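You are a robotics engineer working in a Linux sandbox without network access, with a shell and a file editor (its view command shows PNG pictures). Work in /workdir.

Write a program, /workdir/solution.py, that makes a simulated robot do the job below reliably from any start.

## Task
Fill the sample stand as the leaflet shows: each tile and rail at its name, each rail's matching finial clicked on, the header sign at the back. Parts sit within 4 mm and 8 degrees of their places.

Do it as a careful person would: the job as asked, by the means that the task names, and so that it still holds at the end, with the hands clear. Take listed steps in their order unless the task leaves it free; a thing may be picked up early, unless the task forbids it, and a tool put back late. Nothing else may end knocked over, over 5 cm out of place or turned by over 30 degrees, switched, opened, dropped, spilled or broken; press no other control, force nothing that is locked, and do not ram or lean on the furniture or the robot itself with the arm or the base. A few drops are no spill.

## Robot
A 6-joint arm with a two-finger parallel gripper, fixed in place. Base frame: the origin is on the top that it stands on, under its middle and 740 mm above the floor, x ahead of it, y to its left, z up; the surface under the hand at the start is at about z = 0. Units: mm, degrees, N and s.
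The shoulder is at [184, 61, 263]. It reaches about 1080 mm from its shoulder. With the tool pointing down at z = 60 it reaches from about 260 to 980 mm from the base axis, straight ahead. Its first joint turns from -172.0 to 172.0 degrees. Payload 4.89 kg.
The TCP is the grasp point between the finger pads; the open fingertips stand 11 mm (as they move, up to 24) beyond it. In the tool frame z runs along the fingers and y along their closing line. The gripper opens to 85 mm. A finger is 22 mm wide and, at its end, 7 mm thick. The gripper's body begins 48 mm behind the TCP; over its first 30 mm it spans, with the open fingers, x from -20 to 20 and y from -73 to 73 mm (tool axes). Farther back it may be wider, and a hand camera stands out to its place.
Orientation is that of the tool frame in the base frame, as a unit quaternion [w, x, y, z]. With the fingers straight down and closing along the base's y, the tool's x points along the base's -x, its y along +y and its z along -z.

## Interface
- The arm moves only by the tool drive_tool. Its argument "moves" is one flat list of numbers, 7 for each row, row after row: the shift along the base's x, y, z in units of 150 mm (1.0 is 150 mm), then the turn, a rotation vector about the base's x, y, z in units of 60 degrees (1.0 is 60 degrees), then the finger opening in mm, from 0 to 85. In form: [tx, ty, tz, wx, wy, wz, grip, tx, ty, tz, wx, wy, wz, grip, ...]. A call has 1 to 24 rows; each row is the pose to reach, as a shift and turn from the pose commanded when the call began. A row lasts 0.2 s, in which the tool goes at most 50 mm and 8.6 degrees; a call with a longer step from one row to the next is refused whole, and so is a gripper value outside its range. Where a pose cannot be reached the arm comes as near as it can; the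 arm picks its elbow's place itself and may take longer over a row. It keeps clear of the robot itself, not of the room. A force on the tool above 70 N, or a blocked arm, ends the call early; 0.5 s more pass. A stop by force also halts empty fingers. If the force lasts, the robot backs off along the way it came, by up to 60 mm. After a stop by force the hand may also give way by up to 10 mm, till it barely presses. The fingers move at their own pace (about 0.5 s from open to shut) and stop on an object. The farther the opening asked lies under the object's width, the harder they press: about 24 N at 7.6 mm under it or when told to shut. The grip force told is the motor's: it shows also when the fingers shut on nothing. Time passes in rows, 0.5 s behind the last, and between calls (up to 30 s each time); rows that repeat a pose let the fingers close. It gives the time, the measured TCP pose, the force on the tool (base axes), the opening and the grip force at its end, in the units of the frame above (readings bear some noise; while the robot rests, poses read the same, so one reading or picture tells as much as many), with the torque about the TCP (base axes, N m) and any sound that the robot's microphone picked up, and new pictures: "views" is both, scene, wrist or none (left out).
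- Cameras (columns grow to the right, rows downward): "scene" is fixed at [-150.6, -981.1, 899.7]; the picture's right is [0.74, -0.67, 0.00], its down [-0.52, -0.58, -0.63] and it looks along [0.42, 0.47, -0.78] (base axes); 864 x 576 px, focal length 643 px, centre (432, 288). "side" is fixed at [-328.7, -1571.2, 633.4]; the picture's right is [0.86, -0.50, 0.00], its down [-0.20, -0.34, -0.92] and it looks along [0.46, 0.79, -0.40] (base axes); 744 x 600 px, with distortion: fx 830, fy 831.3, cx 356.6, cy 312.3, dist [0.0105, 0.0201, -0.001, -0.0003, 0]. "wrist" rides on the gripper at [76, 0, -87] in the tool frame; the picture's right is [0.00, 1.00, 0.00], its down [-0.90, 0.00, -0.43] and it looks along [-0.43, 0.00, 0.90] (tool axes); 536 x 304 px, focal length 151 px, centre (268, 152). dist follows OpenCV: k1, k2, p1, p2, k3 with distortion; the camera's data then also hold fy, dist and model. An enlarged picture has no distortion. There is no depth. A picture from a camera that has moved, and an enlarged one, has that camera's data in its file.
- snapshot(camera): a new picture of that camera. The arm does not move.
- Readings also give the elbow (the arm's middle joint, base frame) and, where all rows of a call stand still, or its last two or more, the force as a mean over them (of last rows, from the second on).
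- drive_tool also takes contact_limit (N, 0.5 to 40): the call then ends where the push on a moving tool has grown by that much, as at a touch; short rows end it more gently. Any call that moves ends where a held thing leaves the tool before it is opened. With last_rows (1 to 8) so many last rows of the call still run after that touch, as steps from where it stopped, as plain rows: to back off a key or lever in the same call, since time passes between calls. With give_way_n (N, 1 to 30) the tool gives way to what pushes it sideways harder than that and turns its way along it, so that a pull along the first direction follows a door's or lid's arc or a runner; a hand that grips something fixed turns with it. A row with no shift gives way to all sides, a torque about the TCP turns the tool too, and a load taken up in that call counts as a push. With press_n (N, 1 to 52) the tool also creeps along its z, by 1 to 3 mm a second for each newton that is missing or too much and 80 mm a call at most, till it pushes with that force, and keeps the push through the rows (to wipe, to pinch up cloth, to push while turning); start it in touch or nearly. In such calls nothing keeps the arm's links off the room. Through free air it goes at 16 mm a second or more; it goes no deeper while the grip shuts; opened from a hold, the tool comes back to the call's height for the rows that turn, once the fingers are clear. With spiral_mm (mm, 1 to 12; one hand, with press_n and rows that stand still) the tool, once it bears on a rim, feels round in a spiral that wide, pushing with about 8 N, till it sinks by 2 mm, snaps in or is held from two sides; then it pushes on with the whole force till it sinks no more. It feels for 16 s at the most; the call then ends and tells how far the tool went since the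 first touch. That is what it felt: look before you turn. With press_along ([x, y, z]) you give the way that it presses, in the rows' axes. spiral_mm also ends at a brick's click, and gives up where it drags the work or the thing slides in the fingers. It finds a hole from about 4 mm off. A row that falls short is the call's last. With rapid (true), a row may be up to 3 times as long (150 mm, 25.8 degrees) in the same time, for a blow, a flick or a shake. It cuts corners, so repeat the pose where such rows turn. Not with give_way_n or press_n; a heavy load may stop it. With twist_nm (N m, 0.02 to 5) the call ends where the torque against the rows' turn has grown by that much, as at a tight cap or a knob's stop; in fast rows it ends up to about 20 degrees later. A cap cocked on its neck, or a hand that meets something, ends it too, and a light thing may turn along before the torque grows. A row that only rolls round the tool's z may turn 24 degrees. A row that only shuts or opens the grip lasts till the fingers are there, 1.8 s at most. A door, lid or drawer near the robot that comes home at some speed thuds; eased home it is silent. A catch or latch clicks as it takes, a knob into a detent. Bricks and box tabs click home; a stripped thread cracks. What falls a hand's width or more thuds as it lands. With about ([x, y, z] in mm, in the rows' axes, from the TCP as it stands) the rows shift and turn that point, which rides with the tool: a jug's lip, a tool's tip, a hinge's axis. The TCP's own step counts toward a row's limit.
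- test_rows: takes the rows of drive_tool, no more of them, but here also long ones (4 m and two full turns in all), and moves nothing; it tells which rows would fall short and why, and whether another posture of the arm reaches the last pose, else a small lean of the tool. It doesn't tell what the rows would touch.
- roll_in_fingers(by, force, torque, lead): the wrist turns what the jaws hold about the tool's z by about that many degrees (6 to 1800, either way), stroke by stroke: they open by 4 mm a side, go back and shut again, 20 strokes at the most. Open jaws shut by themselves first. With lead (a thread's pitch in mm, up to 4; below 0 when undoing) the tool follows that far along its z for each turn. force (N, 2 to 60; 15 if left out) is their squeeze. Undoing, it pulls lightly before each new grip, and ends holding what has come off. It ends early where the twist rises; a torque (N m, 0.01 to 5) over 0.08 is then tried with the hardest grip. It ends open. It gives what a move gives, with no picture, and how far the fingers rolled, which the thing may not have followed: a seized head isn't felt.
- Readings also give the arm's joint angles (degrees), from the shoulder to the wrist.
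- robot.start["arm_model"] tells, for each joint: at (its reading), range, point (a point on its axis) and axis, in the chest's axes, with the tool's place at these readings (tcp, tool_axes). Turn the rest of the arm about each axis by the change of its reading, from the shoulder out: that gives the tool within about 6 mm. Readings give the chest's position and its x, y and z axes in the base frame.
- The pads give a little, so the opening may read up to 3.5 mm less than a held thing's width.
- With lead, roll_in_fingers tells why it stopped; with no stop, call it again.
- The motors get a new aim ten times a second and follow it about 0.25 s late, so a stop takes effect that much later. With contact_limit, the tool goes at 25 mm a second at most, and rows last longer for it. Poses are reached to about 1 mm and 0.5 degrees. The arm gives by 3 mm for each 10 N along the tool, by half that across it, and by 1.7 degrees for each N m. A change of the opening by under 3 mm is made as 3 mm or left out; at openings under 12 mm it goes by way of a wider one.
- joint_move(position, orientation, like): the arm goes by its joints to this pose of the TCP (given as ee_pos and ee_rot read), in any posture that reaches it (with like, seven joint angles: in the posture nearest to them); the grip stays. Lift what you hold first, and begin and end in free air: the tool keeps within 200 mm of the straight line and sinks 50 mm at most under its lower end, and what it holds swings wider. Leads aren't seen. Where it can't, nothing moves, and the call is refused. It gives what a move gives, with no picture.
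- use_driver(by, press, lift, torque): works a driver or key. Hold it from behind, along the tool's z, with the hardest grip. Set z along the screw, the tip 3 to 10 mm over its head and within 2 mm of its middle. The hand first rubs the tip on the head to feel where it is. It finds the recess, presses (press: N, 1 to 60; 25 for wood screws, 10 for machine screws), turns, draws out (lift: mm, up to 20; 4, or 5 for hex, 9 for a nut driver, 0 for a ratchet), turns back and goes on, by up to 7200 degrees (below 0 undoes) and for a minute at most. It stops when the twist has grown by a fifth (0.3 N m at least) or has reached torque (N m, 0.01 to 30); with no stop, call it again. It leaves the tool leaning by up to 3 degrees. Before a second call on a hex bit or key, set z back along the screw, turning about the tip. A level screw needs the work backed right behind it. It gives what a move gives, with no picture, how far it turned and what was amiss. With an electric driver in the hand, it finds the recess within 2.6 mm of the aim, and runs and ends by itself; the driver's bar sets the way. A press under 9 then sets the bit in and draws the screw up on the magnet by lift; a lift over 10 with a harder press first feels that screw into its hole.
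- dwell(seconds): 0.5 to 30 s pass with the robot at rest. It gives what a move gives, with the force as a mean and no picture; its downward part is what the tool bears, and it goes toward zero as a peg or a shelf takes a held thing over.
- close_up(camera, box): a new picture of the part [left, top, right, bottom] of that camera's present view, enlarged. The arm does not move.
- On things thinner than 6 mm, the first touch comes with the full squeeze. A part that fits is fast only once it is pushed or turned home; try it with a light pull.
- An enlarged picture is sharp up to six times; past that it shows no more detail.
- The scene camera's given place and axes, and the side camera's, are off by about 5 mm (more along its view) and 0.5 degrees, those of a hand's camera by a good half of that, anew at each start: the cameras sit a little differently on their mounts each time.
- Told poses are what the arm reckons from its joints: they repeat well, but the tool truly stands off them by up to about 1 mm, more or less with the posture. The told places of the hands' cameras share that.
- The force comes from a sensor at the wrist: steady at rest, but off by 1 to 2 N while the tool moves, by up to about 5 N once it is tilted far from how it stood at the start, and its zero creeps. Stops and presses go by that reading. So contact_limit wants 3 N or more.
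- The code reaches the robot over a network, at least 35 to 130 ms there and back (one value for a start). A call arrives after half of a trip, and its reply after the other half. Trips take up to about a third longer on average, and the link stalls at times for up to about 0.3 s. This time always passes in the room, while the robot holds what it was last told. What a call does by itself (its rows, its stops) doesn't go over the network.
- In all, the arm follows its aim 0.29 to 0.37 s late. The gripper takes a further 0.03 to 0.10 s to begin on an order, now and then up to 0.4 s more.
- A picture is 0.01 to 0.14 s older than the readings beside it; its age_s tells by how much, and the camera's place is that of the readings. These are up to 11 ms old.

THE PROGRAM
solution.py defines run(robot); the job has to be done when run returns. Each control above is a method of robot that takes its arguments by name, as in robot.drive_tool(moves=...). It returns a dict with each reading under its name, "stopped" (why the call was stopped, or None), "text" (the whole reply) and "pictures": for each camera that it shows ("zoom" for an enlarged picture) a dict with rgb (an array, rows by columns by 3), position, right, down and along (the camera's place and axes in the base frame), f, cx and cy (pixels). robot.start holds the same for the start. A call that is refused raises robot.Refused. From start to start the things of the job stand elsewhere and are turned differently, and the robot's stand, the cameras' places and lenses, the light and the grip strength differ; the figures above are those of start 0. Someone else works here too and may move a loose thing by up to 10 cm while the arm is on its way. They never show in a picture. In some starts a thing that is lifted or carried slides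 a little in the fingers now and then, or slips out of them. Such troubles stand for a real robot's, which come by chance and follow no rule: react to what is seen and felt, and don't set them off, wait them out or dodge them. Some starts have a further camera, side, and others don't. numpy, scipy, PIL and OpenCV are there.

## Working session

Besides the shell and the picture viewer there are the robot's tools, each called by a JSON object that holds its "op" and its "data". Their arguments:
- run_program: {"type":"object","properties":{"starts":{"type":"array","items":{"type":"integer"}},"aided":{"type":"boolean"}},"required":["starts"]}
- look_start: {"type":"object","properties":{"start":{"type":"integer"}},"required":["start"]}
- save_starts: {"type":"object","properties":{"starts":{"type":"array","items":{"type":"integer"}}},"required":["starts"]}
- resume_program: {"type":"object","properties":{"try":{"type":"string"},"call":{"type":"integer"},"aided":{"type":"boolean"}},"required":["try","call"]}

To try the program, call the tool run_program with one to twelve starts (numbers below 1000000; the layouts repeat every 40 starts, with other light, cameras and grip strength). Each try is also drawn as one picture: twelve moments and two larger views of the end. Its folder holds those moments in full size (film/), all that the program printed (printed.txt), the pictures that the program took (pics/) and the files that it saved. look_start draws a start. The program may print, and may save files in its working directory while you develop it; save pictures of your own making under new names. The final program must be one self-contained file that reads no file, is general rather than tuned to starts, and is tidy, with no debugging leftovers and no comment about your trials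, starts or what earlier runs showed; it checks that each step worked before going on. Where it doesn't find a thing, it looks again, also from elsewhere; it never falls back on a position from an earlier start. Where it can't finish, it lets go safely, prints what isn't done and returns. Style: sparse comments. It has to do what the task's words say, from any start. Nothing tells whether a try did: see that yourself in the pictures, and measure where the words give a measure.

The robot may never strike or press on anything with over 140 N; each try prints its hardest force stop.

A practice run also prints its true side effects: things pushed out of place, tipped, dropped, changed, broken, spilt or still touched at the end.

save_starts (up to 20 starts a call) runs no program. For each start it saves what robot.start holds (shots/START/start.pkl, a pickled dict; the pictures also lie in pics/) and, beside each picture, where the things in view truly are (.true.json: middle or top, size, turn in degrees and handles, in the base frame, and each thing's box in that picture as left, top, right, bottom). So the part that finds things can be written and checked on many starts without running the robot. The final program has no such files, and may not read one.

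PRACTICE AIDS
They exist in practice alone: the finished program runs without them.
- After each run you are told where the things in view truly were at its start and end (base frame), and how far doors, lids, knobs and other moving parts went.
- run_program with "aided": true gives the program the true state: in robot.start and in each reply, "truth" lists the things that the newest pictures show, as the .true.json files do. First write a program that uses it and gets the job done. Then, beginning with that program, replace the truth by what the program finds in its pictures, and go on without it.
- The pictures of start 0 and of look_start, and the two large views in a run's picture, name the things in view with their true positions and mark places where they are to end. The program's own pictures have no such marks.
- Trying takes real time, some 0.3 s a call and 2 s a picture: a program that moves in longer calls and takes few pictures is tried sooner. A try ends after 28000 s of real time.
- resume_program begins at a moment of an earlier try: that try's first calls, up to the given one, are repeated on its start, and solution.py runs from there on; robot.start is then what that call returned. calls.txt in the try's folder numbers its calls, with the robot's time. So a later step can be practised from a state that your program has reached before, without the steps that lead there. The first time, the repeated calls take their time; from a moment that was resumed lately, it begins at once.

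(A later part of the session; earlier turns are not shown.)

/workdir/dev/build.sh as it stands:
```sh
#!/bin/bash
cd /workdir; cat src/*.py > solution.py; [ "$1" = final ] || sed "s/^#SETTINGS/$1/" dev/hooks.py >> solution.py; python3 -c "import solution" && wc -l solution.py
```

{"op": "run_program", "data": {"starts": [77,117,73,108], "aided": true}}

```text
start 77: the program ran to its end; ended at 637 s after 402 calls; force stops 0; side effects: none; picture: runs/025_start77/film.png
truly, at the start (base frame, mm): sample stand middle [470.0, -300.0, 45.0], turned -180.0 degrees; blue enamel tile middle [720.0, -316.0, 47.0], turned 177.0 degrees; red enamel tile middle [813.0, -380.0, 47.0], turned 177.0 degrees; cream enamel tile middle [722.0, -256.0, 47.0], turned 177.0 degrees; green enamel tile middle [818.0, -260.0, 47.0], turned 177.0 degrees; black enamel tile middle [717.0, -376.0, 47.0], turned 177.0 degrees; yellow enamel tile middle [816.0, -320.0, 47.0], turned 177.0 degrees; header sign middle [762.0, -433.0, 49.0], turned 177.0 degrees; brass rail sample middle [180.0, -370.0, 56.0], turned -180.0 degrees; copper rail sample middle [125.0, -370.0, 56.0], turned -180.0 degrees; nickel rail sample middle [235.0, -370.0, 56.0], turned -180.0 degrees; brass finial middle [-18.0, -320.0, 16.0], turned 112.0 degrees; copper finial middle [244.0, -227.0, 25.0], turned -109.0 degrees; nickel finial middle [183.0, -228.0, 25.0], turned 127.0 degrees; stand leaflet middle [220.0, -561.0, 133.0], turned -176.0 degrees; rail board middle [180.0, -320.0, 15.0], turned 180.0 degrees
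truly, at the end (base frame, mm): sample stand middle [470.0, -300.0, 45.0], turned -180.0 degrees; blue enamel tile middle [595.0, -249.0, 46.0], turned 180.0 degrees; red enamel tile middle [525.0, -249.0, 46.0], turned -180.0 degrees; cream enamel tile middle [455.0, -249.0, 46.0], turned 180.0 degrees; green enamel tile middle [595.0, -304.0, 70.0], turned -180.0 degrees; black enamel tile middle [525.0, -304.0, 70.0], turned 180.0 degrees; yellow enamel tile middle [455.0, -304.0, 70.0], turned -180.0 degrees; header sign middle [525.0, -362.0, 112.0], turned -180.0 degrees; brass rail sample middle [355.0, -246.0, 55.0], turned 180.0 degrees; copper rail sample middle [355.0, -300.0, 55.0], turned 180.0 degrees; nickel rail sample middle [355.0, -354.0, 55.0], turned -180.0 degrees; brass finial middle [355.0, -246.0, 106.0], turned -135.0 degrees; copper finial middle [355.0, -300.0, 106.0], turned -91.0 degrees; nickel finial middle [355.0, -354.0, 106.0], turned 157.0 degrees; tile board middle [767.0, -333.0, 14.0], turned 177.0 degrees; rail board middle [180.0, -320.0, 15.0], turned -180.0 degrees
brass finial: it slipped out of the fingers (forced)
The stand is filled.
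[637] END real 429 cpu 124

start 117: the program ran to its end; ended at 648 s after 410 calls; force stops 0; side effects: none; picture: runs/025_start117/film.png
truly, at the start (base frame, mm): sample stand middle [470.0, -300.0, 45.0], turned -180.0 degrees; blue enamel tile middle [720.0, -316.0, 47.0], turned 177.0 degrees; red enamel tile middle [813.0, -380.0, 47.0], turned 177.0 degrees; cream enamel tile middle [722.0, -256.0, 47.0], turned 177.0 degrees; green enamel tile middle [818.0, -260.0, 47.0], turned 177.0 degrees; black enamel tile middle [717.0, -376.0, 47.0], turned 177.0 degrees; yellow enamel tile middle [816.0, -320.0, 47.0], turned 177.0 degrees; header sign middle [762.0, -433.0, 49.0], turned 177.0 degrees; brass rail sample middle [180.0, -370.0, 56.0], turned -180.0 degrees; copper rail sample middle [125.0, -370.0, 56.0], turned -180.0 degrees; nickel rail sample middle [235.0, -370.0, 56.0], turned -180.0 degrees; brass finial middle [-18.0, -320.0, 16.0], turned 112.0 degrees; copper finial middle [244.0, -227.0, 25.0], turned -109.0 degrees; nickel finial middle [183.0, -228.0, 25.0], turned 127.0 degrees; stand leaflet middle [220.0, -561.0, 133.0], turned -176.0 degrees; rail board middle [180.0, -320.0, 15.0], turned 180.0 degrees
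truly, at the end (base frame, mm): sample stand middle [470.0, -300.0, 45.0], turned -180.0 degrees; blue enamel tile middle [595.0, -249.0, 46.0], turned -179.0 degrees; red enamel tile middle [525.0, -249.0, 46.0], turned 180.0 degrees; cream enamel tile middle [455.0, -249.0, 46.0], turned -180.0 degrees; green enamel tile middle [595.0, -304.0, 70.0], turned 180.0 degrees; black enamel tile middle [525.0, -304.0, 70.0], turned 180.0 degrees; yellow enamel tile middle [455.0, -304.0, 70.0], turned 180.0 degrees; header sign middle [525.0, -361.0, 112.0], turned -180.0 degrees; brass rail sample middle [355.0, -246.0, 55.0], turned -179.0 degrees; copper rail sample middle [355.0, -300.0, 55.0], turned 179.0 degrees; nickel rail sample middle [355.0, -354.0, 55.0], turned 179.0 degrees; brass finial middle [355.0, -246.0, 106.0], turned -142.0 degrees; copper finial middle [355.0, -300.0, 106.0], turned -97.0 degrees; nickel finial middle [355.0, -354.0, 106.0], turned 89.0 degrees; tile board middle [767.0, -333.0, 14.0], turned 177.0 degrees; rail board middle [180.0, -320.0, 15.0], turned -180.0 degrees
copper finial: it slipped out of the fingers (forced)
The stand is filled.
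[648] END real 436 cpu 132

start 73: the program ran to its end; ended at 658 s after 410 calls; force stops 0; side effects: none; picture: runs/025_start73/film.png
truly, at the start (base frame, mm): sample stand middle [524.0, -310.0, 45.0], turned -178.0 degrees; blue enamel tile middle [777.0, -305.0, 47.0], turned 180.0 degrees; red enamel tile middle [873.0, -365.0, 47.0], turned 180.0 degrees; cream enamel tile middle [777.0, -245.0, 47.0], turned 180.0 degrees; green enamel tile middle [873.0, -245.0, 47.0], turned 180.0 degrees; black enamel tile middle [777.0, -365.0, 47.0], turned 180.0 degrees; yellow enamel tile middle [873.0, -305.0, 47.0], turned 180.0 degrees; header sign middle [825.0, -420.0, 49.0], turned 180.0 degrees; brass rail sample middle [230.0, -370.0, 56.0], turned -180.0 degrees; copper rail sample middle [175.0, -370.0, 56.0], turned -180.0 degrees; nickel rail sample middle [285.0, -370.0, 56.0], turned -180.0 degrees; brass finial middle [69.0, -379.0, 16.0], turned -4.0 degrees; copper finial middle [322.0, -290.0, 25.0], turned 15.0 degrees; nickel finial middle [257.0, -227.0, 25.0], turned 58.0 degrees; rail board middle [230.0, -320.0, 15.0], turned 180.0 degrees; stand leaflet middle [230.0, -563.0, 133.0], turned -177.0 degrees
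truly, at the end (base frame, mm): sample stand middle [524.0, -310.0, 45.0], turned -178.0 degrees; blue enamel tile middle [647.0, -255.0, 46.0], turned -178.0 degrees; red enamel tile middle [577.0, -257.0, 46.0], turned -178.0 degrees; cream enamel tile middle [507.0, -260.0, 46.0], turned -178.0 degrees; green enamel tile middle [649.0, -310.0, 70.0], turned -178.0 degrees; black enamel tile middle [579.0, -312.0, 70.0], turned -178.0 degrees; yellow enamel tile middle [509.0, -314.0, 70.0], turned -178.0 degrees; header sign middle [582.0, -367.0, 112.0], turned -178.0 degrees; brass rail sample middle [407.0, -260.0, 55.0], turned -178.0 degrees; copper rail sample middle [409.0, -314.0, 55.0], turned -179.0 degrees; nickel rail sample middle [411.0, -368.0, 55.0], turned -179.0 degrees; brass finial middle [407.0, -260.0, 106.0], turned -12.0 degrees; copper finial middle [409.0, -314.0, 106.0], turned -8.0 degrees; nickel finial middle [411.0, -368.0, 106.0], turned 81.0 degrees; tile board middle [825.0, -320.0, 14.0], turned 180.0 degrees; rail board middle [230.0, -320.0, 15.0], turned 180.0 degrees
nickel finial: it slipped out of the fingers (forced)
The stand is filled.
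[658] END real 441 cpu 132

start 108: the program ran to its end; ended at 634 s after 412 calls; force stops 0; side effects: none; picture: runs/025_start108/film.png
truly, at the start (base frame, mm): sample stand middle [524.0, -311.0, 45.0], turned 177.0 degrees; blue enamel tile middle [777.0, -305.0, 47.0], turned 180.0 degrees; red enamel tile middle [873.0, -365.0, 47.0], turned 180.0 degrees; cream enamel tile middle [777.0, -245.0, 47.0], turned 180.0 degrees; green enamel tile middle [873.0, -245.0, 47.0], turned 180.0 degrees; black enamel tile middle [777.0, -365.0, 47.0], turned 180.0 degrees; yellow enamel tile middle [873.0, -305.0, 47.0], turned 180.0 degrees; header sign middle [825.0, -420.0, 49.0], turned 180.0 degrees; brass rail sample middle [230.0, -370.0, 56.0], turned -180.0 degrees; copper rail sample middle [175.0, -370.0, 56.0], turned -180.0 degrees; nickel rail sample middle [285.0, -370.0, 56.0], turned -180.0 degrees; brass finial middle [58.0, -393.0, 16.0], turned 10.0 degrees; copper finial middle [312.0, -282.0, 25.0], turned -135.0 degrees; nickel finial middle [329.0, -127.0, 16.0], turned -34.0 degrees; stand leaflet middle [248.0, -564.0, 133.0], turned -178.0 degrees; rail board middle [230.0, -320.0, 15.0], turned 180.0 degrees
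truly, at the end (base frame, mm): sample stand middle [524.0, -311.0, 45.0], turned 177.0 degrees; blue enamel tile middle [652.0, -267.0, 46.0], turned 177.0 degrees; red enamel tile middle [581.0, -263.0, 46.0], turned 177.0 degrees; cream enamel tile middle [513.0, -260.0, 46.0], turned 177.0 degrees; green enamel tile middle [649.0, -322.0, 70.0], turned 177.0 degrees; black enamel tile middle [579.0, -318.0, 70.0], turned 177.0 degrees; yellow enamel tile middle [510.0, -315.0, 70.0], turned 177.0 degrees; header sign middle [577.0, -376.0, 112.0], turned 177.0 degrees; brass rail sample middle [412.0, -251.0, 55.0], turned 177.0 degrees; copper rail sample middle [410.0, -305.0, 55.0], turned 177.0 degrees; nickel rail sample middle [406.0, -359.0, 55.0], turned 177.0 degrees; brass finial middle [412.0, -251.0, 106.0], turned 7.0 degrees; copper finial middle [410.0, -305.0, 106.0], turned -124.0 degrees; nickel finial middle [406.0, -359.0, 106.0], turned -50.0 degrees; tile board middle [825.0, -320.0, 14.0], turned -180.0 degrees; rail board middle [230.0, -320.0, 15.0], turned 180.0 degrees
brass finial: it slipped out of the fingers (forced)
The stand is filled.
[634] END real 413 cpu 122
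```

```bash
cd /workdir; for s in 77 108; do grep -n "" runs/025_start$s/trace.txt | sed -n '/plan brass finial/,$p' | grep -v " fit " | awk '!/^[0-9]+:     /' | cut -c1-200 | head -14; done; dev/build.sh "DROPS = ['sign', 'tile', 'rail']"
```

```text
232:[569] plan brass finial to brass rail width (27.0, 41.0) tcp in part [ 6.59 -1.77 30.31] [-0.48  0.13 -0.87] lean [ 7.79 29.52 -0.  ] roll 91 room 4.5
234:[591] fetched brass finial o 26.6
235:[600] FORCED DROP brass finial [ 354.33 -246.25  145.55]
236:brass finial: it slipped out of the fingers (forced)
239:[609] sits brass finial brass rail True [-0.07  0.25  0.  ] yaw -0.0 up [-0.21 -0.37] 1.00 TRUE [355.0, -246.0, 107.0] yaw -135.0 tilt 0
240:[609] plan brass finial to brass rail width (27.0, 41.0) tcp in part [ 0.    0.   32.14] [-0. -0. -1.] lean [ 0.45  0.45 -0.  ] roll 0 room 9.1
242:[618] fetched brass finial o 25.9
243:[619]   HEARD snap F [-1.   2.  17.2]
245:[623] sits brass finial brass rail True [ 0.24 -0.6   0.  ] yaw 0.0 up [-0.29  0.07] 1.00 TRUE [355.0, -246.0, 106.0] yaw -135.0 tilt 0
249:[634] sits brass finial brass rail True [ 0.32 -0.44  0.  ] yaw 0.0 up [-0.53  0.65] 1.00 TRUE [355.0, -246.0, 106.0] yaw -135.0 tilt 0
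251:[634] sits copper finial copper rail True [ 0.13 -0.13  0.  ] yaw 0.0 up [-0.33  0.68] 1.00 TRUE [355.0, -300.0, 106.0] yaw -91.0 tilt 0
253:[634] sits nickel finial nickel rail True [0.14 0.17 0.  ] yaw 0.0 up [-0.19  0.37] 1.00 TRUE [355.0, -354.0, 106.0] yaw 157.0 tilt 0
255:[634] sits blue tile stand True [ 0.2  -0.01  0.  ] yaw -0.2 up [-0.79  0.5 ] 1.00 TRUE [595.0, -249.0, 46.0] yaw 180.0 tilt 0
257:[634] sits red tile stand True [-0.19 -0.21  0.  ] yaw -0.0 up [-0.02 -0.24] 1.00 TRUE [525.0, -249.0, 46.0] yaw -180.0 tilt 0
234:[560] plan brass finial to brass rail width (27.0, 41.0) tcp in part [ 3.06 -1.77 31.68] [-0.22  0.13 -0.97] lean [ 6.92 12.93 -0.  ] roll -70 room 6.3
236:[588] fetched brass finial o 26.4
237:[597] FORCED DROP brass finial [ 413.23 -252.78  146.04]
238:brass finial: it slipped out of the fingers (forced)
241:[606] sits brass finial brass rail True [-0.65  0.2   0.  ] yaw -0.0 up [-0.15 -0.07] 1.00 TRUE [412.0, -252.0, 107.0] yaw 8.0 tilt 0
242:[606] plan brass finial to brass rail width (27.0, 41.0) tcp in part [-0.    0.   32.14] [ 0. -0. -1.] lean [ 0.4  -0.15  0.  ] roll -5 room 8.8
244:[615] fetched brass finial o 26.8
245:[617]   HEARD snap F [ 0.2  2.1 16.3]
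247:[620] sits brass finial brass rail True [1.   0.33 0.  ] yaw 0.0 up [ 0.05 -0.03] 1.00 TRUE [412.0, -251.0, 106.0] yaw 7.0 tilt 0
251:[632] sits brass finial brass rail True [ 0.74 -0.44  0.  ] yaw 0.0 up [-0.41  0.3 ] 1.00 TRUE [412.0, -251.0, 106.0] yaw 7.0 tilt 0
253:[632] sits copper finial copper rail True [-0.12  0.08  0.  ] yaw -0.0 up [0.2  0.21] 1.00 TRUE [410.0, -305.0, 106.0] yaw -124.0 tilt 0
255:[632] sits nickel finial nickel rail True [-0.    0.06  0.  ] yaw -0.0 up [-0.16 -0.04] 1.00 TRUE [406.0, -359.0, 106.0] yaw -50.0 tilt 0
257:[632] sits blue tile stand True [-0.11 -0.09  0.  ] yaw -0.2 up [-0.58  0.14] 1.00 TRUE [652.0, -267.0, 46.0] yaw 177.0 tilt 0
259:[632] sits red tile stand True [ 0.19 -0.03  0.  ] yaw 0.0 up [0.31 0.14] 1.00 TRUE [581.0, -263.0, 46.0] yaw 177.0 tilt 0
2028 solution.py
```

{"op": "run_program", "data": {"starts": [80,81,82,83,84,85,86,87,88,89,157,91], "aided": true}}

```text
start 80: the program ran to its end; ended at 835 s after 485 calls; force stops 0; side effects: none; picture: runs/026_start80/film.png
truly, at the start (base frame, mm): sample stand middle [317.0, -470.0, 45.0], turned -89.0 degrees; blue enamel tile middle [305.0, -223.0, 47.0], turned -90.0 degrees; red enamel tile middle [365.0, -127.0, 47.0], turned -90.0 degrees; cream enamel tile middle [245.0, -223.0, 47.0], turned -90.0 degrees; green enamel tile middle [245.0, -127.0, 47.0], turned -90.0 degrees; black enamel tile middle [365.0, -223.0, 47.0], turned -90.0 degrees; yellow enamel tile middle [305.0, -127.0, 47.0], turned -90.0 degrees; header sign middle [420.0, -175.0, 49.0], turned -90.0 degrees; brass rail sample middle [366.0, -777.0, 56.0], turned -92.0 degrees; copper rail sample middle [364.0, -832.0, 56.0], turned -92.0 degrees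; nickel rail sample middle [368.0, -722.0, 56.0], turned -92.0 degrees; brass finial middle [254.0, -909.0, 16.0], turned -146.0 degrees; copper finial middle [179.0, -767.0, 16.0], turned -18.0 degrees; nickel finial middle [236.0, -782.0, 25.0], turned 20.0 degrees; tile board middle [320.0, -175.0, 14.0], turned -90.0 degrees
truly, at the end (base frame, mm): sample stand middle [317.0, -470.0, 45.0], turned -89.0 degrees; blue enamel tile middle [264.0, -346.0, 46.0], turned -89.0 degrees; red enamel tile middle [265.0, -415.0, 46.0], turned -89.0 degrees; cream enamel tile middle [266.0, -486.0, 46.0], turned -89.0 degrees; green enamel tile middle [319.0, -344.0, 70.0], turned -89.0 degrees; black enamel tile middle [320.0, -415.0, 70.0], turned -89.0 degrees; yellow enamel tile middle [321.0, -484.0, 70.0], turned -89.0 degrees; header sign middle [385.0, -369.0, 128.0], turned -91.0 degrees; brass rail sample middle [265.0, -585.0, 55.0], turned -89.0 degrees; copper rail sample middle [319.0, -584.0, 55.0], turned 126.0 degrees; nickel rail sample middle [373.0, -583.0, 55.0], turned -89.0 degrees; brass finial middle [265.0, -585.0, 106.0], turned -144.0 degrees; copper finial middle [319.0, -584.0, 106.0], turned -4.0 degrees; nickel finial middle [373.0, -583.0, 106.0], turned 31.0 degrees; tile board middle [320.0, -175.0, 14.0], turned -90.0 degrees; stand leaflet middle [544.0, -713.0, 133.0], turned -88.0 degrees
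header sign: it slipped out of the fingers (forced)
yellow tile: it slipped out of the fingers (forced)
copper rail: it slipped out of the fingers (forced)
The stand is filled.
[835] END real 1352 cpu 217

start 81: the program ran to its end; ended at 2582 s after 1303 calls; force stops 0; side effects: none; picture: runs/026_start81/film.png
truly, at the start (base frame, mm): sample stand middle [520.0, -300.0, 45.0], turned -180.0 degrees; blue enamel tile middle [777.0, -305.0, 47.0], turned 180.0 degrees; red enamel tile middle [873.0, -365.0, 47.0], turned 180.0 degrees; cream enamel tile middle [777.0, -245.0, 47.0], turned 180.0 degrees; green enamel tile middle [873.0, -245.0, 47.0], turned 180.0 degrees; black enamel tile middle [777.0, -365.0, 47.0], turned 180.0 degrees; yellow enamel tile middle [873.0, -305.0, 47.0], turned 180.0 degrees; header sign middle [825.0, -420.0, 49.0], turned 180.0 degrees; brass rail sample middle [230.0, -370.0, 56.0], turned -180.0 degrees; copper rail sample middle [175.0, -370.0, 56.0], turned -180.0 degrees; nickel rail sample middle [285.0, -370.0, 56.0], turned -180.0 degrees; brass finial middle [190.0, -174.0, 16.0], turned -1.0 degrees; copper finial middle [322.0, -175.0, 16.0], turned -79.0 degrees; nickel finial middle [234.0, -231.0, 25.0], turned 24.0 degrees
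truly, at the end (base frame, mm): sample stand middle [520.0, -300.0, 45.0], turned 180.0 degrees; blue enamel tile middle [645.0, -249.0, 46.0], turned 0.0 degrees; red enamel tile middle [575.0, -249.0, 46.0], turned 180.0 degrees; cream enamel tile middle [505.0, -249.0, 46.0], turned -180.0 degrees; green enamel tile middle [645.0, -304.0, 70.0], turned -180.0 degrees; black enamel tile middle [575.0, -304.0, 70.0], turned 1.0 degrees; yellow enamel tile middle [504.0, -304.0, 70.0], turned -180.0 degrees; header sign middle [575.0, -360.0, 112.0], turned 0.0 degrees; brass rail sample middle [405.0, -246.0, 55.0], turned 56.0 degrees; copper rail sample middle [405.0, -300.0, 55.0], turned -180.0 degrees; nickel rail sample middle [405.0, -354.0, 55.0], turned -172.0 degrees; brass finial middle [405.0, -246.0, 106.0], turned -30.0 degrees; copper finial middle [405.0, -300.0, 106.0], turned -75.0 degrees; nickel finial middle [405.0, -354.0, 106.0], turned 45.0 degrees; tile board middle [825.0, -320.0, 14.0], turned 180.0 degrees; rail board middle [230.0, -320.0, 15.0], turned 180.0 degrees
header sign: it slipped out of the fingers (forced)
header sign: it does not sit in its socket
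black tile: it does not go in
black tile: it does not go in
black tile: it slipped out of the fingers
black tile: it does not go in
green tile: it slipped out of the fingers (forced)
brass rail: it slipped out of the fingers (forced)
The stand is filled.
[2582] END real 2632 cpu 617

start 82: the program ran to its end; ended at 893 s after 515 calls; force stops 0; side effects: none; picture: runs/026_start82/film.png
truly, at the start (base frame, mm): sample stand middle [520.0, -300.0, 45.0], turned -180.0 degrees; blue enamel tile middle [773.0, -311.0, 47.0], turned 178.0 degrees; red enamel tile middle [867.0, -374.0, 47.0], turned 178.0 degrees; cream enamel tile middle [776.0, -251.0, 47.0], turned 178.0 degrees; green enamel tile middle [872.0, -254.0, 47.0], turned 178.0 degrees; black enamel tile middle [771.0, -371.0, 47.0], turned 178.0 degrees; yellow enamel tile middle [869.0, -314.0, 47.0], turned 178.0 degrees; header sign middle [817.0, -427.0, 49.0], turned 178.0 degrees; brass rail sample middle [230.0, -370.0, 56.0], turned -180.0 degrees; copper rail sample middle [175.0, -370.0, 56.0], turned -180.0 degrees; nickel rail sample middle [285.0, -370.0, 56.0], turned -180.0 degrees; brass finial middle [175.0, -275.0, 25.0], turned 0.0 degrees; copper finial middle [291.0, -168.0, 16.0], turned 124.0 degrees; nickel finial middle [241.0, -263.0, 25.0], turned -128.0 degrees; rail board middle [230.0, -320.0, 15.0], turned -180.0 degrees
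truly, at the end (base frame, mm): sample stand middle [520.0, -300.0, 45.0], turned -180.0 degrees; blue enamel tile middle [645.0, -249.0, 46.0], turned -180.0 degrees; red enamel tile middle [575.0, -249.0, 46.0], turned -180.0 degrees; cream enamel tile middle [505.0, -249.0, 46.0], turned -180.0 degrees; green enamel tile middle [645.0, -304.0, 70.0], turned 180.0 degrees; black enamel tile middle [575.0, -304.0, 70.0], turned -180.0 degrees; yellow enamel tile middle [505.0, -304.0, 70.0], turned -180.0 degrees; header sign middle [575.0, -360.0, 112.0], turned 180.0 degrees; brass rail sample middle [405.0, -246.0, 55.0], turned -179.0 degrees; copper rail sample middle [405.0, -300.0, 55.0], turned 180.0 degrees; nickel rail sample middle [405.0, -354.0, 55.0], turned -180.0 degrees; brass finial middle [405.0, -246.0, 106.0], turned 41.0 degrees; copper finial middle [405.0, -300.0, 106.0], turned 135.0 degrees; nickel finial middle [405.0, -354.0, 106.0], turned -108.0 degrees; rail board middle [230.0, -320.0, 15.0], turned -180.0 degrees; stand leaflet middle [231.0, -546.0, 133.0], turned 177.0 degrees
header sign: it slipped out of the fingers (forced)
red tile: it slipped out of the fingers (forced)
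brass rail: it slipped out of the fingers (forced)
The stand is filled.
[893] END real 1409 cpu 212

start 83: the program ran to its end; ended at 803 s after 444 calls; force stops 0; side effects: none; picture: runs/026_start83/film.png
truly, at the start (base frame, mm): sample stand middle [525.0, -302.0, 45.0], turned 179.0 degrees; blue enamel tile middle [777.0, -305.0, 47.0], turned 180.0 degrees; red enamel tile middle [873.0, -365.0, 47.0], turned 180.0 degrees; cream enamel tile middle [777.0, -245.0, 47.0], turned 180.0 degrees; green enamel tile middle [873.0, -245.0, 47.0], turned 180.0 degrees; black enamel tile middle [777.0, -365.0, 47.0], turned 180.0 degrees; yellow enamel tile middle [873.0, -305.0, 47.0], turned 180.0 degrees; header sign middle [825.0, -420.0, 49.0], turned 180.0 degrees; brass rail sample middle [230.0, -370.0, 56.0], turned -180.0 degrees; copper rail sample middle [175.0, -370.0, 56.0], turned -180.0 degrees; nickel rail sample middle [285.0, -370.0, 56.0], turned -180.0 degrees; brass finial middle [209.0, -172.0, 16.0], turned -157.0 degrees; copper finial middle [274.0, -226.0, 25.0], turned 73.0 degrees; nickel finial middle [230.0, -275.0, 25.0], turned 0.0 degrees
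truly, at the end (base frame, mm): sample stand middle [525.0, -302.0, 45.0], turned 179.0 degrees; blue enamel tile middle [783.0, -305.0, 52.0], turned -180.0 degrees; red enamel tile middle [580.0, -252.0, 46.0], turned 179.0 degrees; cream enamel tile middle [511.0, -252.0, 46.0], turned 179.0 degrees; green enamel tile middle [650.0, -308.0, 70.0], turned 179.0 degrees; black enamel tile middle [580.0, -307.0, 70.0], turned 179.0 degrees; yellow enamel tile middle [510.0, -307.0, 70.0], turned 180.0 degrees; header sign middle [579.0, -363.0, 112.0], turned 179.0 degrees; brass rail sample middle [410.0, -247.0, 55.0], turned 180.0 degrees; copper rail sample middle [410.0, -301.0, 55.0], turned 179.0 degrees; nickel rail sample middle [410.0, -355.0, 55.0], turned 20.0 degrees; brass finial middle [410.0, -247.0, 106.0], turned -171.0 degrees; copper finial middle [410.0, -301.0, 106.0], turned 88.0 degrees; nickel finial middle [410.0, -355.0, 106.0], turned 27.0 degrees; rail board middle [230.0, -320.0, 15.0], turned 180.0 degrees; tile board middle [825.0, -320.0, 14.0], turned -180.0 degrees
header sign: it slipped out of the fingers (forced)
blue tile: it slipped out of the fingers (forced)
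nickel rail: it slipped out of the fingers (forced)
The stand is filled.
[803] END real 1211 cpu 178

start 84: the program ran to its end; ended at 2672 s after 1245 calls; force stops 0; side effects: none; picture: runs/026_start84/film.png
truly, at the start (base frame, mm): sample stand middle [516.0, -320.0, 45.0], turned -177.0 degrees; blue enamel tile middle [777.0, -305.0, 47.0], turned 180.0 degrees; red enamel tile middle [873.0, -365.0, 47.0], turned 180.0 degrees; cream enamel tile middle [777.0, -245.0, 47.0], turned 180.0 degrees; green enamel tile middle [873.0, -245.0, 47.0], turned 180.0 degrees; black enamel tile middle [777.0, -365.0, 47.0], turned 180.0 degrees; yellow enamel tile middle [873.0, -305.0, 47.0], turned 180.0 degrees; header sign middle [825.0, -420.0, 49.0], turned 180.0 degrees; brass rail sample middle [230.0, -370.0, 56.0], turned -180.0 degrees; copper rail sample middle [175.0, -370.0, 56.0], turned -180.0 degrees; nickel rail sample middle [285.0, -370.0, 56.0], turned -180.0 degrees; brass finial middle [46.0, -319.0, 16.0], turned -7.0 degrees; copper finial middle [344.0, -169.0, 16.0], turned -118.0 degrees; nickel finial middle [224.0, -253.0, 25.0], turned -84.0 degrees; stand leaflet middle [232.0, -559.0, 133.0], turned -176.0 degrees; rail board middle [230.0, -320.0, 15.0], turned 180.0 degrees
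truly, at the end (base frame, mm): sample stand middle [516.0, -320.0, 45.0], turned -177.0 degrees; blue enamel tile middle [638.0, -263.0, 46.0], turned 3.0 degrees; red enamel tile middle [568.0, -266.0, 46.0], turned -177.0 degrees; cream enamel tile middle [499.0, -270.0, 46.0], turned -177.0 degrees; green enamel tile middle [641.0, -318.0, 70.0], turned -177.0 degrees; black enamel tile middle [571.0, -321.0, 70.0], turned 3.0 degrees; yellow enamel tile middle [501.0, -325.0, 70.0], turned -177.0 degrees; header sign middle [823.0, -478.0, 8.0], turned -180.0 degrees; brass rail sample middle [398.0, -271.0, 55.0], turned -177.0 degrees; copper rail sample middle [401.0, -325.0, 55.0], turned -176.0 degrees; nickel rail sample middle [404.0, -379.0, 55.0], turned -166.0 degrees; brass finial middle [46.0, -319.0, 16.0], turned -7.0 degrees; copper finial middle [401.0, -325.0, 106.0], turned -109.0 degrees; nickel finial middle [404.0, -379.0, 106.0], turned -58.0 degrees; tile board middle [825.0, -320.0, 14.0], turned 180.0 degrees; rail board middle [230.0, -320.0, 15.0], turned 180.0 degrees
header sign: it slipped out of the fingers (forced)
header sign: there is no way to take it
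header sign: there is no way to take it
header sign: there is no way to take it
header sign: there is no way to take it
header sign: there is no way to take it
header sign: there is no way to take it
header sign: there is no way to take it
header sign: there is no way to take it
header sign: there is no way to take it
header sign: there is no way to take it
header sign: there is no way to take it
black tile: it does not go in
black tile: it does not go in
green tile: it does not go in
blue tile: it slipped out of the fingers (forced)
nickel rail: it slipped out of the fingers (forced)
Not in place: header sign, brass finial
[2672] END real 2905 cpu 847

start 85: the program ran to its end; ended at 800 s after 462 calls; force stops 0; side effects: none; picture: runs/026_start85/film.png
truly, at the start (base frame, mm): sample stand middle [317.0, -481.0, 45.0], turned -86.0 degrees; blue enamel tile middle [305.0, -223.0, 47.0], turned -90.0 degrees; red enamel tile middle [365.0, -127.0, 47.0], turned -90.0 degrees; cream enamel tile middle [245.0, -223.0, 47.0], turned -90.0 degrees; green enamel tile middle [245.0, -127.0, 47.0], turned -90.0 degrees; black enamel tile middle [365.0, -223.0, 47.0], turned -90.0 degrees; yellow enamel tile middle [305.0, -127.0, 47.0], turned -90.0 degrees; header sign middle [420.0, -175.0, 49.0], turned -90.0 degrees; brass rail sample middle [365.0, -782.0, 56.0], turned -88.0 degrees; copper rail sample middle [367.0, -837.0, 56.0], turned -88.0 degrees; nickel rail sample middle [364.0, -727.0, 56.0], turned -88.0 degrees; brass finial middle [272.0, -840.0, 25.0], turned 92.0 degrees; copper finial middle [221.0, -752.0, 25.0], turned 143.0 degrees; nickel finial middle [270.0, -785.0, 25.0], turned 92.0 degrees; tile board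 middle [320.0, -175.0, 14.0], turned -90.0 degrees
truly, at the end (base frame, mm): sample stand middle [317.0, -481.0, 45.0], turned -86.0 degrees; blue enamel tile middle [256.0, -361.0, 46.0], turned -86.0 degrees; red enamel tile middle [262.0, -431.0, 46.0], turned -85.0 degrees; cream enamel tile middle [268.0, -500.0, 46.0], turned -85.0 degrees; green enamel tile middle [312.0, -357.0, 70.0], turned -85.0 degrees; black enamel tile middle [317.0, -426.0, 70.0], turned -85.0 degrees; yellow enamel tile middle [323.0, -496.0, 70.0], turned -85.0 degrees; header sign middle [374.0, -421.0, 112.0], turned -85.0 degrees; brass rail sample middle [273.0, -600.0, 55.0], turned -86.0 degrees; copper rail sample middle [326.0, -596.0, 55.0], turned -86.0 degrees; nickel rail sample middle [380.0, -591.0, 55.0], turned -74.0 degrees; brass finial middle [273.0, -600.0, 106.0], turned 88.0 degrees; copper finial middle [326.0, -596.0, 106.0], turned 166.0 degrees; nickel finial middle [380.0, -591.0, 106.0], turned 108.0 degrees; tile board middle [320.0, -175.0, 14.0], turned -90.0 degrees; rail board middle [315.0, -783.0, 15.0], turned -88.0 degrees
header sign: it slipped out of the fingers (forced)
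yellow tile: it slipped out of the fingers
green tile: it slipped out of the fingers (forced)
nickel rail: it slipped out of the fingers (forced)
The stand is filled.
[800] END real 1264 cpu 186

start 86: the program ran to its end; ended at 1017 s after 555 calls; force stops 0; side effects: none; picture: runs/026_start86/film.png
truly, at the start (base frame, mm): sample stand middle [520.0, -300.0, 45.0], turned -180.0 degrees; blue enamel tile middle [770.0, -328.0, 47.0], turned -177.0 degrees; red enamel tile middle [869.0, -383.0, 47.0], turned -177.0 degrees; cream enamel tile middle [767.0, -268.0, 47.0], turned -177.0 degrees; green enamel tile middle [863.0, -264.0, 47.0], turned -177.0 degrees; black enamel tile middle [773.0, -388.0, 47.0], turned -177.0 degrees; yellow enamel tile middle [866.0, -323.0, 47.0], turned -177.0 degrees; header sign middle [823.0, -441.0, 49.0], turned -177.0 degrees; brass rail sample middle [230.0, -370.0, 56.0], turned -180.0 degrees; copper rail sample middle [175.0, -370.0, 56.0], turned -180.0 degrees; nickel rail sample middle [285.0, -370.0, 56.0], turned -180.0 degrees; brass finial middle [175.0, -275.0, 25.0], turned 0.0 degrees; copper finial middle [302.0, -236.0, 25.0], turned 0.0 degrees; nickel finial middle [297.0, -179.0, 16.0], turned 121.0 degrees
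truly, at the end (base frame, mm): sample stand middle [520.0, -300.0, 45.0], turned 180.0 degrees; blue enamel tile middle [645.0, -249.0, 46.0], turned -180.0 degrees; red enamel tile middle [575.0, -249.0, 46.0], turned -180.0 degrees; cream enamel tile middle [505.0, -248.0, 46.0], turned -180.0 degrees; green enamel tile middle [645.0, -304.0, 70.0], turned 180.0 degrees; black enamel tile middle [576.0, -304.0, 70.0], turned 180.0 degrees; yellow enamel tile middle [506.0, -304.0, 70.0], turned 0.0 degrees; header sign middle [576.0, -359.0, 112.0], turned 0.0 degrees; brass rail sample middle [405.0, -245.0, 55.0], turned -179.0 degrees; copper rail sample middle [405.0, -299.0, 55.0], turned -180.0 degrees; nickel rail sample middle [405.0, -353.0, 55.0], turned -180.0 degrees; brass finial middle [405.0, -245.0, 106.0], turned 27.0 degrees; copper finial middle [405.0, -299.0, 106.0], turned 15.0 degrees; nickel finial middle [405.0, -353.0, 106.0], turned 121.0 degrees; rail board middle [230.0, -320.0, 15.0], turned 180.0 degrees; stand leaflet middle [250.0, -575.0, 133.0], turned 180.0 degrees
header sign: it slipped out of the fingers (forced)
yellow tile: it slipped out of the fingers (forced)
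copper rail: it slipped out of the fingers
brass rail: it slipped out of the fingers (forced)
The stand is filled.
[1017] END real 1501 cpu 244

start 87: the program ran to its end; ended at 1137 s after 627 calls; force stops 0; side effects: none; picture: runs/026_start87/film.png
truly, at the start (base frame, mm): sample stand middle [518.0, -317.0, 45.0], turned -177.0 degrees; blue enamel tile middle [775.0, -335.0, 47.0], turned 179.0 degrees; red enamel tile middle [870.0, -397.0, 47.0], turned 179.0 degrees; cream enamel tile middle [776.0, -275.0, 47.0], turned 179.0 degrees; green enamel tile middle [872.0, -277.0, 47.0], turned 179.0 degrees; black enamel tile middle [774.0, -395.0, 47.0], turned 179.0 degrees; yellow enamel tile middle [871.0, -337.0, 47.0], turned 179.0 degrees; header sign middle [821.0, -451.0, 49.0], turned 179.0 degrees; brass rail sample middle [230.0, -370.0, 56.0], turned -180.0 degrees; copper rail sample middle [175.0, -370.0, 56.0], turned -180.0 degrees; nickel rail sample middle [285.0, -370.0, 56.0], turned -180.0 degrees; brass finial middle [79.0, -314.0, 16.0], turned -91.0 degrees; copper finial middle [293.0, -236.0, 25.0], turned -11.0 degrees; nickel finial middle [233.0, -266.0, 25.0], turned -159.0 degrees; stand leaflet middle [287.0, -560.0, 133.0], turned -177.0 degrees; rail board middle [230.0, -320.0, 15.0], turned 180.0 degrees
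truly, at the end (base frame, mm): sample stand middle [518.0, -317.0, 45.0], turned -177.0 degrees; blue enamel tile middle [641.0, -259.0, 46.0], turned -177.0 degrees; red enamel tile middle [570.0, -262.0, 46.0], turned -177.0 degrees; cream enamel tile middle [501.0, -266.0, 46.0], turned -177.0 degrees; green enamel tile middle [643.0, -314.0, 70.0], turned -176.0 degrees; black enamel tile middle [574.0, -318.0, 70.0], turned -177.0 degrees; yellow enamel tile middle [504.0, -321.0, 70.0], turned 3.0 degrees; header sign middle [577.0, -373.0, 112.0], turned 3.0 degrees; brass rail sample middle [400.0, -269.0, 55.0], turned -177.0 degrees; copper rail sample middle [403.0, -323.0, 55.0], turned -142.0 degrees; nickel rail sample middle [406.0, -377.0, 55.0], turned -176.0 degrees; brass finial middle [400.0, -269.0, 106.0], turned 17.0 degrees; copper finial middle [403.0, -323.0, 106.0], turned -8.0 degrees; nickel finial middle [406.0, -377.0, 106.0], turned -140.0 degrees; stand leaflet middle [287.0, -560.0, 133.0], turned -177.0 degrees; rail board middle [230.0, -320.0, 15.0], turned 180.0 degrees
header sign: it slipped out of the fingers (forced)
yellow tile: it slipped out of the fingers (forced)
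copper rail: it slid to the fingertips
copper rail: it slipped out of the fingers (forced)
The stand is filled.
[1137] END real 1601 cpu 279

start 88: the program ran to its end; ended at 1724 s after 889 calls; force stops 0; side effects: none; picture: runs/026_start88/film.png
truly, at the start (base frame, mm): sample stand middle [521.0, -312.0, 45.0], turned 178.0 degrees; blue enamel tile middle [772.0, -332.0, 47.0], turned 179.0 degrees; red enamel tile middle [867.0, -394.0, 47.0], turned 179.0 degrees; cream enamel tile middle [774.0, -272.0, 47.0], turned 179.0 degrees; green enamel tile middle [870.0, -274.0, 47.0], turned 179.0 degrees; black enamel tile middle [771.0, -392.0, 47.0], turned 179.0 degrees; yellow enamel tile middle [868.0, -334.0, 47.0], turned 179.0 degrees; header sign middle [818.0, -448.0, 49.0], turned 179.0 degrees; brass rail sample middle [230.0, -370.0, 56.0], turned -180.0 degrees; copper rail sample middle [175.0, -370.0, 56.0], turned -180.0 degrees; nickel rail sample middle [285.0, -370.0, 56.0], turned -180.0 degrees; brass finial middle [60.0, -310.0, 16.0], turned -67.0 degrees; copper finial middle [301.0, -228.0, 25.0], turned 149.0 degrees; nickel finial middle [230.0, -275.0, 25.0], turned 0.0 degrees; stand leaflet middle [287.0, -549.0, 133.0], turned -177.0 degrees; rail board middle [230.0, -320.0, 15.0], turned 180.0 degrees
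truly, at the end (base frame, mm): sample stand middle [521.0, -312.0, 45.0], turned 178.0 degrees; blue enamel tile middle [648.0, -264.0, 46.0], turned 179.0 degrees; red enamel tile middle [578.0, -263.0, 46.0], turned 179.0 degrees; cream enamel tile middle [507.0, -261.0, 46.0], turned 179.0 degrees; green enamel tile middle [646.0, -319.0, 70.0], turned 179.0 degrees; black enamel tile middle [576.0, -318.0, 70.0], turned 178.0 degrees; yellow enamel tile middle [506.0, -316.0, 70.0], turned 179.0 degrees; header sign middle [818.0, -448.0, 101.0], turned 98.0 degrees; brass rail sample middle [407.0, -255.0, 55.0], turned 63.0 degrees; copper rail sample middle [406.0, -309.0, 55.0], turned 175.0 degrees; nickel rail sample middle [404.0, -363.0, 55.0], turned -149.0 degrees; brass finial middle [407.0, -255.0, 106.0], turned -108.0 degrees; copper finial middle [406.0, -309.0, 106.0], turned 156.0 degrees; nickel finial middle [404.0, -363.0, 106.0], turned 14.0 degrees; tile board middle [820.0, -348.0, 14.0], turned 179.0 degrees; rail board middle [230.0, -320.0, 15.0], turned 180.0 degrees
header sign: it slipped out of the fingers (forced)
header sign: the fingers did not get hold of it
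header sign: there is no way to take it
header sign: there is no way to take it
header sign: there is no way to take it
header sign: there is no way to take it
header sign: there is no way to take it
header sign: there is no way to take it
header sign: there is no way to take it
header sign: there is no way to take it
header sign: there is no way to take it
cream tile: it slipped out of the fingers (forced)
nickel rail: it slipped out of the fingers
brass rail: it slipped out of the fingers (forced)
brass finial: it slipped out of the fingers
header sign: there is no way to take it
header sign: there is no way to take it
header sign: there is no way to take it
header sign: there is no way to take it
header sign: there is no way to take it
header sign: there is no way to take it
header sign: there is no way to take it
header sign: there is no way to take it
header sign: there is no way to take it
header sign: there is no way to take it
header sign: there is no way to take it
header sign: there is no way to take it
header sign: there is no way to take it
header sign: there is no way to take it
header sign: there is no way to take it
header sign: there is no way to take it
header sign: there is no way to take it
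header sign: there is no way to take it
header sign: there is no way to take it
header sign: there is no way to take it
header sign: there is no way to take it
header sign: there is no way to take it
header sign: there is no way to take it
header sign: there is no way to take it
Not in place: header sign
[1724] END real 2072 cpu 489

start 89: the program ran to its end; ended at 985 s after 536 calls; force stops 0; side effects: none; picture: runs/026_start89/film.png
truly, at the start (base frame, mm): sample stand middle [520.0, -300.0, 45.0], turned -180.0 degrees; blue enamel tile middle [777.0, -305.0, 47.0], turned 180.0 degrees; red enamel tile middle [873.0, -365.0, 47.0], turned 180.0 degrees; cream enamel tile middle [777.0, -245.0, 47.0], turned 180.0 degrees; green enamel tile middle [873.0, -245.0, 47.0], turned 180.0 degrees; black enamel tile middle [777.0, -365.0, 47.0], turned 180.0 degrees; yellow enamel tile middle [873.0, -305.0, 47.0], turned 180.0 degrees; header sign middle [825.0, -420.0, 49.0], turned 180.0 degrees; brass rail sample middle [235.0, -371.0, 56.0], turned -175.0 degrees; copper rail sample middle [180.0, -376.0, 56.0], turned -175.0 degrees; nickel rail sample middle [290.0, -366.0, 56.0], turned -175.0 degrees; brass finial middle [201.0, -275.0, 25.0], turned -75.0 degrees; copper finial middle [316.0, -288.0, 25.0], turned -122.0 degrees; nickel finial middle [253.0, -154.0, 16.0], turned -87.0 degrees
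truly, at the end (base frame, mm): sample stand middle [520.0, -300.0, 45.0], turned -180.0 degrees; blue enamel tile middle [645.0, -249.0, 46.0], turned 180.0 degrees; red enamel tile middle [575.0, -249.0, 46.0], turned 180.0 degrees; cream enamel tile middle [505.0, -249.0, 46.0], turned 0.0 degrees; green enamel tile middle [645.0, -304.0, 70.0], turned 180.0 degrees; black enamel tile middle [575.0, -304.0, 70.0], turned 179.0 degrees; yellow enamel tile middle [505.0, -304.0, 70.0], turned 180.0 degrees; header sign middle [575.0, -360.0, 112.0], turned -180.0 degrees; brass rail sample middle [405.0, -246.0, 55.0], turned -179.0 degrees; copper rail sample middle [405.0, -300.0, 55.0], turned 116.0 degrees; nickel rail sample middle [405.0, -354.0, 55.0], turned 180.0 degrees; brass finial middle [405.0, -246.0, 106.0], turned -52.0 degrees; copper finial middle [405.0, -300.0, 106.0], turned -122.0 degrees; nickel finial middle [405.0, -354.0, 106.0], turned -73.0 degrees; tile board middle [825.0, -320.0, 14.0], turned -180.0 degrees; rail board middle [230.0, -321.0, 15.0], turned -175.0 degrees
header sign: it slipped out of the fingers
cream tile: it slipped out of the fingers (forced)
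copper rail: it slipped out of the fingers (forced)
copper rail: it slipped out of the fingers
The stand is filled.
[985] END real 1512 cpu 250

start 157: the program ran to its end; ended at 919 s after 512 calls; force stops 0; side effects: none; picture: runs/026_start157/film.png
truly, at the start (base frame, mm): sample stand middle [470.0, -300.0, 45.0], turned -180.0 degrees; blue enamel tile middle [720.0, -316.0, 47.0], turned 177.0 degrees; red enamel tile middle [813.0, -380.0, 47.0], turned 177.0 degrees; cream enamel tile middle [722.0, -256.0, 47.0], turned 177.0 degrees; green enamel tile middle [818.0, -260.0, 47.0], turned 177.0 degrees; black enamel tile middle [717.0, -376.0, 47.0], turned 177.0 degrees; yellow enamel tile middle [816.0, -320.0, 47.0], turned 177.0 degrees; header sign middle [762.0, -433.0, 49.0], turned 177.0 degrees; brass rail sample middle [180.0, -370.0, 56.0], turned -180.0 degrees; copper rail sample middle [125.0, -370.0, 56.0], turned -180.0 degrees; nickel rail sample middle [235.0, -370.0, 56.0], turned -180.0 degrees; brass finial middle [-18.0, -320.0, 16.0], turned 112.0 degrees; copper finial middle [244.0, -227.0, 25.0], turned -109.0 degrees; nickel finial middle [183.0, -228.0, 25.0], turned 127.0 degrees; tile board middle [767.0, -333.0, 14.0], turned 177.0 degrees; stand leaflet middle [220.0, -561.0, 133.0], turned -176.0 degrees
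truly, at the end (base frame, mm): sample stand middle [470.0, -300.0, 45.0], turned -180.0 degrees; blue enamel tile middle [595.0, -249.0, 46.0], turned 180.0 degrees; red enamel tile middle [525.0, -249.0, 46.0], turned 180.0 degrees; cream enamel tile middle [455.0, -249.0, 46.0], turned 180.0 degrees; green enamel tile middle [595.0, -304.0, 70.0], turned 180.0 degrees; black enamel tile middle [525.0, -304.0, 70.0], turned 180.0 degrees; yellow enamel tile middle [455.0, -304.0, 70.0], turned 180.0 degrees; header sign middle [525.0, -360.0, 112.0], turned 180.0 degrees; brass rail sample middle [355.0, -246.0, 55.0], turned -86.0 degrees; copper rail sample middle [355.0, -300.0, 55.0], turned 180.0 degrees; nickel rail sample middle [355.0, -354.0, 55.0], turned -180.0 degrees; brass finial middle [355.0, -246.0, 106.0], turned 74.0 degrees; copper finial middle [355.0, -300.0, 106.0], turned -94.0 degrees; nickel finial middle [355.0, -354.0, 106.0], turned 163.0 degrees; tile board middle [767.0, -333.0, 14.0], turned 177.0 degrees; rail board middle [180.0, -320.0, 15.0], turned 180.0 degrees
header sign: it slipped out of the fingers (forced)
green tile: it slipped out of the fingers (forced)
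brass rail: it slipped out of the fingers (forced)
The stand is filled.
[919] END real 1431 cpu 223

start 91: the program ran to its end; ended at 1114 s after 570 calls; force stops 0; side effects: none; picture: runs/026_start91/film.png
truly, at the start (base frame, mm): sample stand middle [522.0, -319.0, 45.0], turned -176.0 degrees; blue enamel tile middle [774.0, -308.0, 47.0], turned 179.0 degrees; red enamel tile middle [868.0, -371.0, 47.0], turned 179.0 degrees; cream enamel tile middle [775.0, -248.0, 47.0], turned 179.0 degrees; green enamel tile middle [871.0, -251.0, 47.0], turned 179.0 degrees; black enamel tile middle [772.0, -368.0, 47.0], turned 179.0 degrees; yellow enamel tile middle [869.0, -311.0, 47.0], turned 179.0 degrees; header sign middle [819.0, -425.0, 49.0], turned 179.0 degrees; brass rail sample middle [230.0, -370.0, 56.0], turned -180.0 degrees; copper rail sample middle [175.0, -370.0, 56.0], turned -180.0 degrees; nickel rail sample middle [285.0, -370.0, 56.0], turned -180.0 degrees; brass finial middle [203.0, -273.0, 25.0], turned -59.0 degrees; copper finial middle [328.0, -162.0, 16.0], turned 21.0 degrees; nickel finial middle [263.0, -152.0, 16.0], turned 167.0 degrees; stand leaflet middle [212.0, -564.0, 133.0], turned -178.0 degrees; rail board middle [230.0, -320.0, 15.0], turned 180.0 degrees
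truly, at the end (base frame, mm): sample stand middle [522.0, -319.0, 45.0], turned -176.0 degrees; blue enamel tile middle [644.0, -260.0, 46.0], turned 4.0 degrees; red enamel tile middle [574.0, -264.0, 46.0], turned -176.0 degrees; cream enamel tile middle [504.0, -269.0, 46.0], turned -176.0 degrees; green enamel tile middle [648.0, -315.0, 70.0], turned -176.0 degrees; black enamel tile middle [578.0, -320.0, 70.0], turned -176.0 degrees; yellow enamel tile middle [507.0, -324.0, 70.0], turned -176.0 degrees; header sign middle [582.0, -375.0, 112.0], turned -176.0 degrees; brass rail sample middle [404.0, -272.0, 55.0], turned 48.0 degrees; copper rail sample middle [407.0, -326.0, 55.0], turned -176.0 degrees; nickel rail sample middle [411.0, -380.0, 55.0], turned -176.0 degrees; brass finial middle [404.0, -272.0, 106.0], turned -25.0 degrees; copper finial middle [407.0, -326.0, 106.0], turned 18.0 degrees; nickel finial middle [411.0, -380.0, 106.0], turned -174.0 degrees; tile board middle [821.0, -325.0, 14.0], turned 179.0 degrees; rail board middle [230.0, -320.0, 15.0], turned 180.0 degrees
header sign: it slipped out of the fingers (forced)
blue tile: it slipped out of the fingers (forced)
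brass rail: it slipped out of the fingers (forced)
The stand is filled.
[1114] END real 1606 cpu 274
```

```bash
cd /workdir; grep -n "header sign" runs/026_start80/trace.txt | cut -c1-200 | tail -22; echo; grep -n "blue tile" runs/026_start83/trace.txt | cut -c1-200 | tail -22
```

```text
29:[162] named ['header sign [  0. 100.] [ 2.27 -0.31 -0.27]', 'yellow tile [-48. -15.] [2.52 0.49 0.95]', 'black tile [48. 45.] [ 1.98  0.09 -0.04]', 'green tile [-48. -75.] [ 2.52 -1.11  0.55]', 'cr
30:[162] plan header sign to stand width (5, 19) tcp in part [-0.    0.   78.12] [ 0.  0. -1.] lean [-0.06 -0.08  0.  ] roll 45 room 25.0
31:[168]  fit fetch header sign v[42] 0.82 d[-0.29  0.07 -0.07] [-0.01  0.07 -0.17]
32:[173] fetched header sign o 5.2
33:[181] FORCED DROP header sign [ 384.86 -369.46  159.38]
34:header sign: it slipped out of the fingers (forced)
36:[190]  fit sits header sign v[43] 0.45 d[ 0.11 -0.04  0.6 ] [-0.43  0.04 -0.03]
37:[212]  fit sits header sign v[44, 45, 46] 0.45 d[ 1.23  0.18 -1.68] [-1.64 -4.53 -0.27]
38:[212] sits header sign stand True [1.23 0.18 0.13] yaw -0.2 up [-4.53  1.65] 1.00 TRUE [385.0, -369.0, 128.0] yaw -91.0 tilt 0
300:[811]  fit sits header sign v[117, 118] 0.39 d[-0.65 -0.1   1.14] [-0.45  0.44  0.11]
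301:[833]  fit sits header sign v[119, 120, 121] 0.45 d[ 1.4   0.11 -1.84] [-1.81 -4.62 -0.28]
302:[833] sits header sign stand True [1.4  0.11 0.14] yaw -0.2 up [-4.62  1.82] 1.00 TRUE [385.0, -369.0, 128.0] yaw -91.0 tilt 0

25:[101] named ['header sign [ -0. 100.] [ 2.27 -0.35 -0.29]', 'yellow tile [-48. -15.] [2.32 0.58 2.06]', 'black tile [48. 45.] [ 1.73  0.08 -0.03]', 'green tile [-48. -75.] [ 2.3  -0.72  0.39]', 'cr
89:[263] plan blue tile to stand width (8, 22) tcp in part [ 0.   -0.   75.18] [-0.  0. -1.] lean [ 0.05  0.16 -0.  ] roll -33 room 25.0
90:[269]  fit fetch blue tile v[40] 0.90 d[-0.36  0.2  -0.01] [ 0.56 -0.01  0.03]
91:[274] fetched blue tile o 8.0
92:[276] FORCED DROP blue tile [ 777.52 -305.04   85.32]
93:blue tile: it slipped out of the fingers (forced)
95:[287]  fit sits blue tile v[41] 0.71 d[-0.14 -0.45 -0.35] [-2.19  1.17  0.06]
96:[287] sits blue tile stand True [-0.14 -0.45  0.03] yaw 0.0 up [1.17 2.19] 1.00 TRUE [783.0, -305.0, 52.0] yaw -180.0 tilt 13
264:[770]  fit sits blue tile v[90, 91] 0.44 d[-0.   -0.4   1.05] [-2.53  0.09  0.04]
265:[795]  fit sits blue tile v[92, 93, 94] 0.34 d[0.12 0.55 0.54] [-1.05  0.01  0.  ]
266:[795] sits blue tile stand False  TRUE [783.0, -305.0, 52.0] yaw -180.0 tilt 13
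268:[801]  fit sits blue tile v[95] 0.68 d[-0.13 -0.37 -0.46] [-2.    1.2   0.02]
269:[801] sits blue tile stand True [-0.13 -0.37  0.03] yaw 0.0 up [1.2 2. ] 1.00 TRUE [783.0, -305.0, 52.0] yaw -180.0 tilt 13
```

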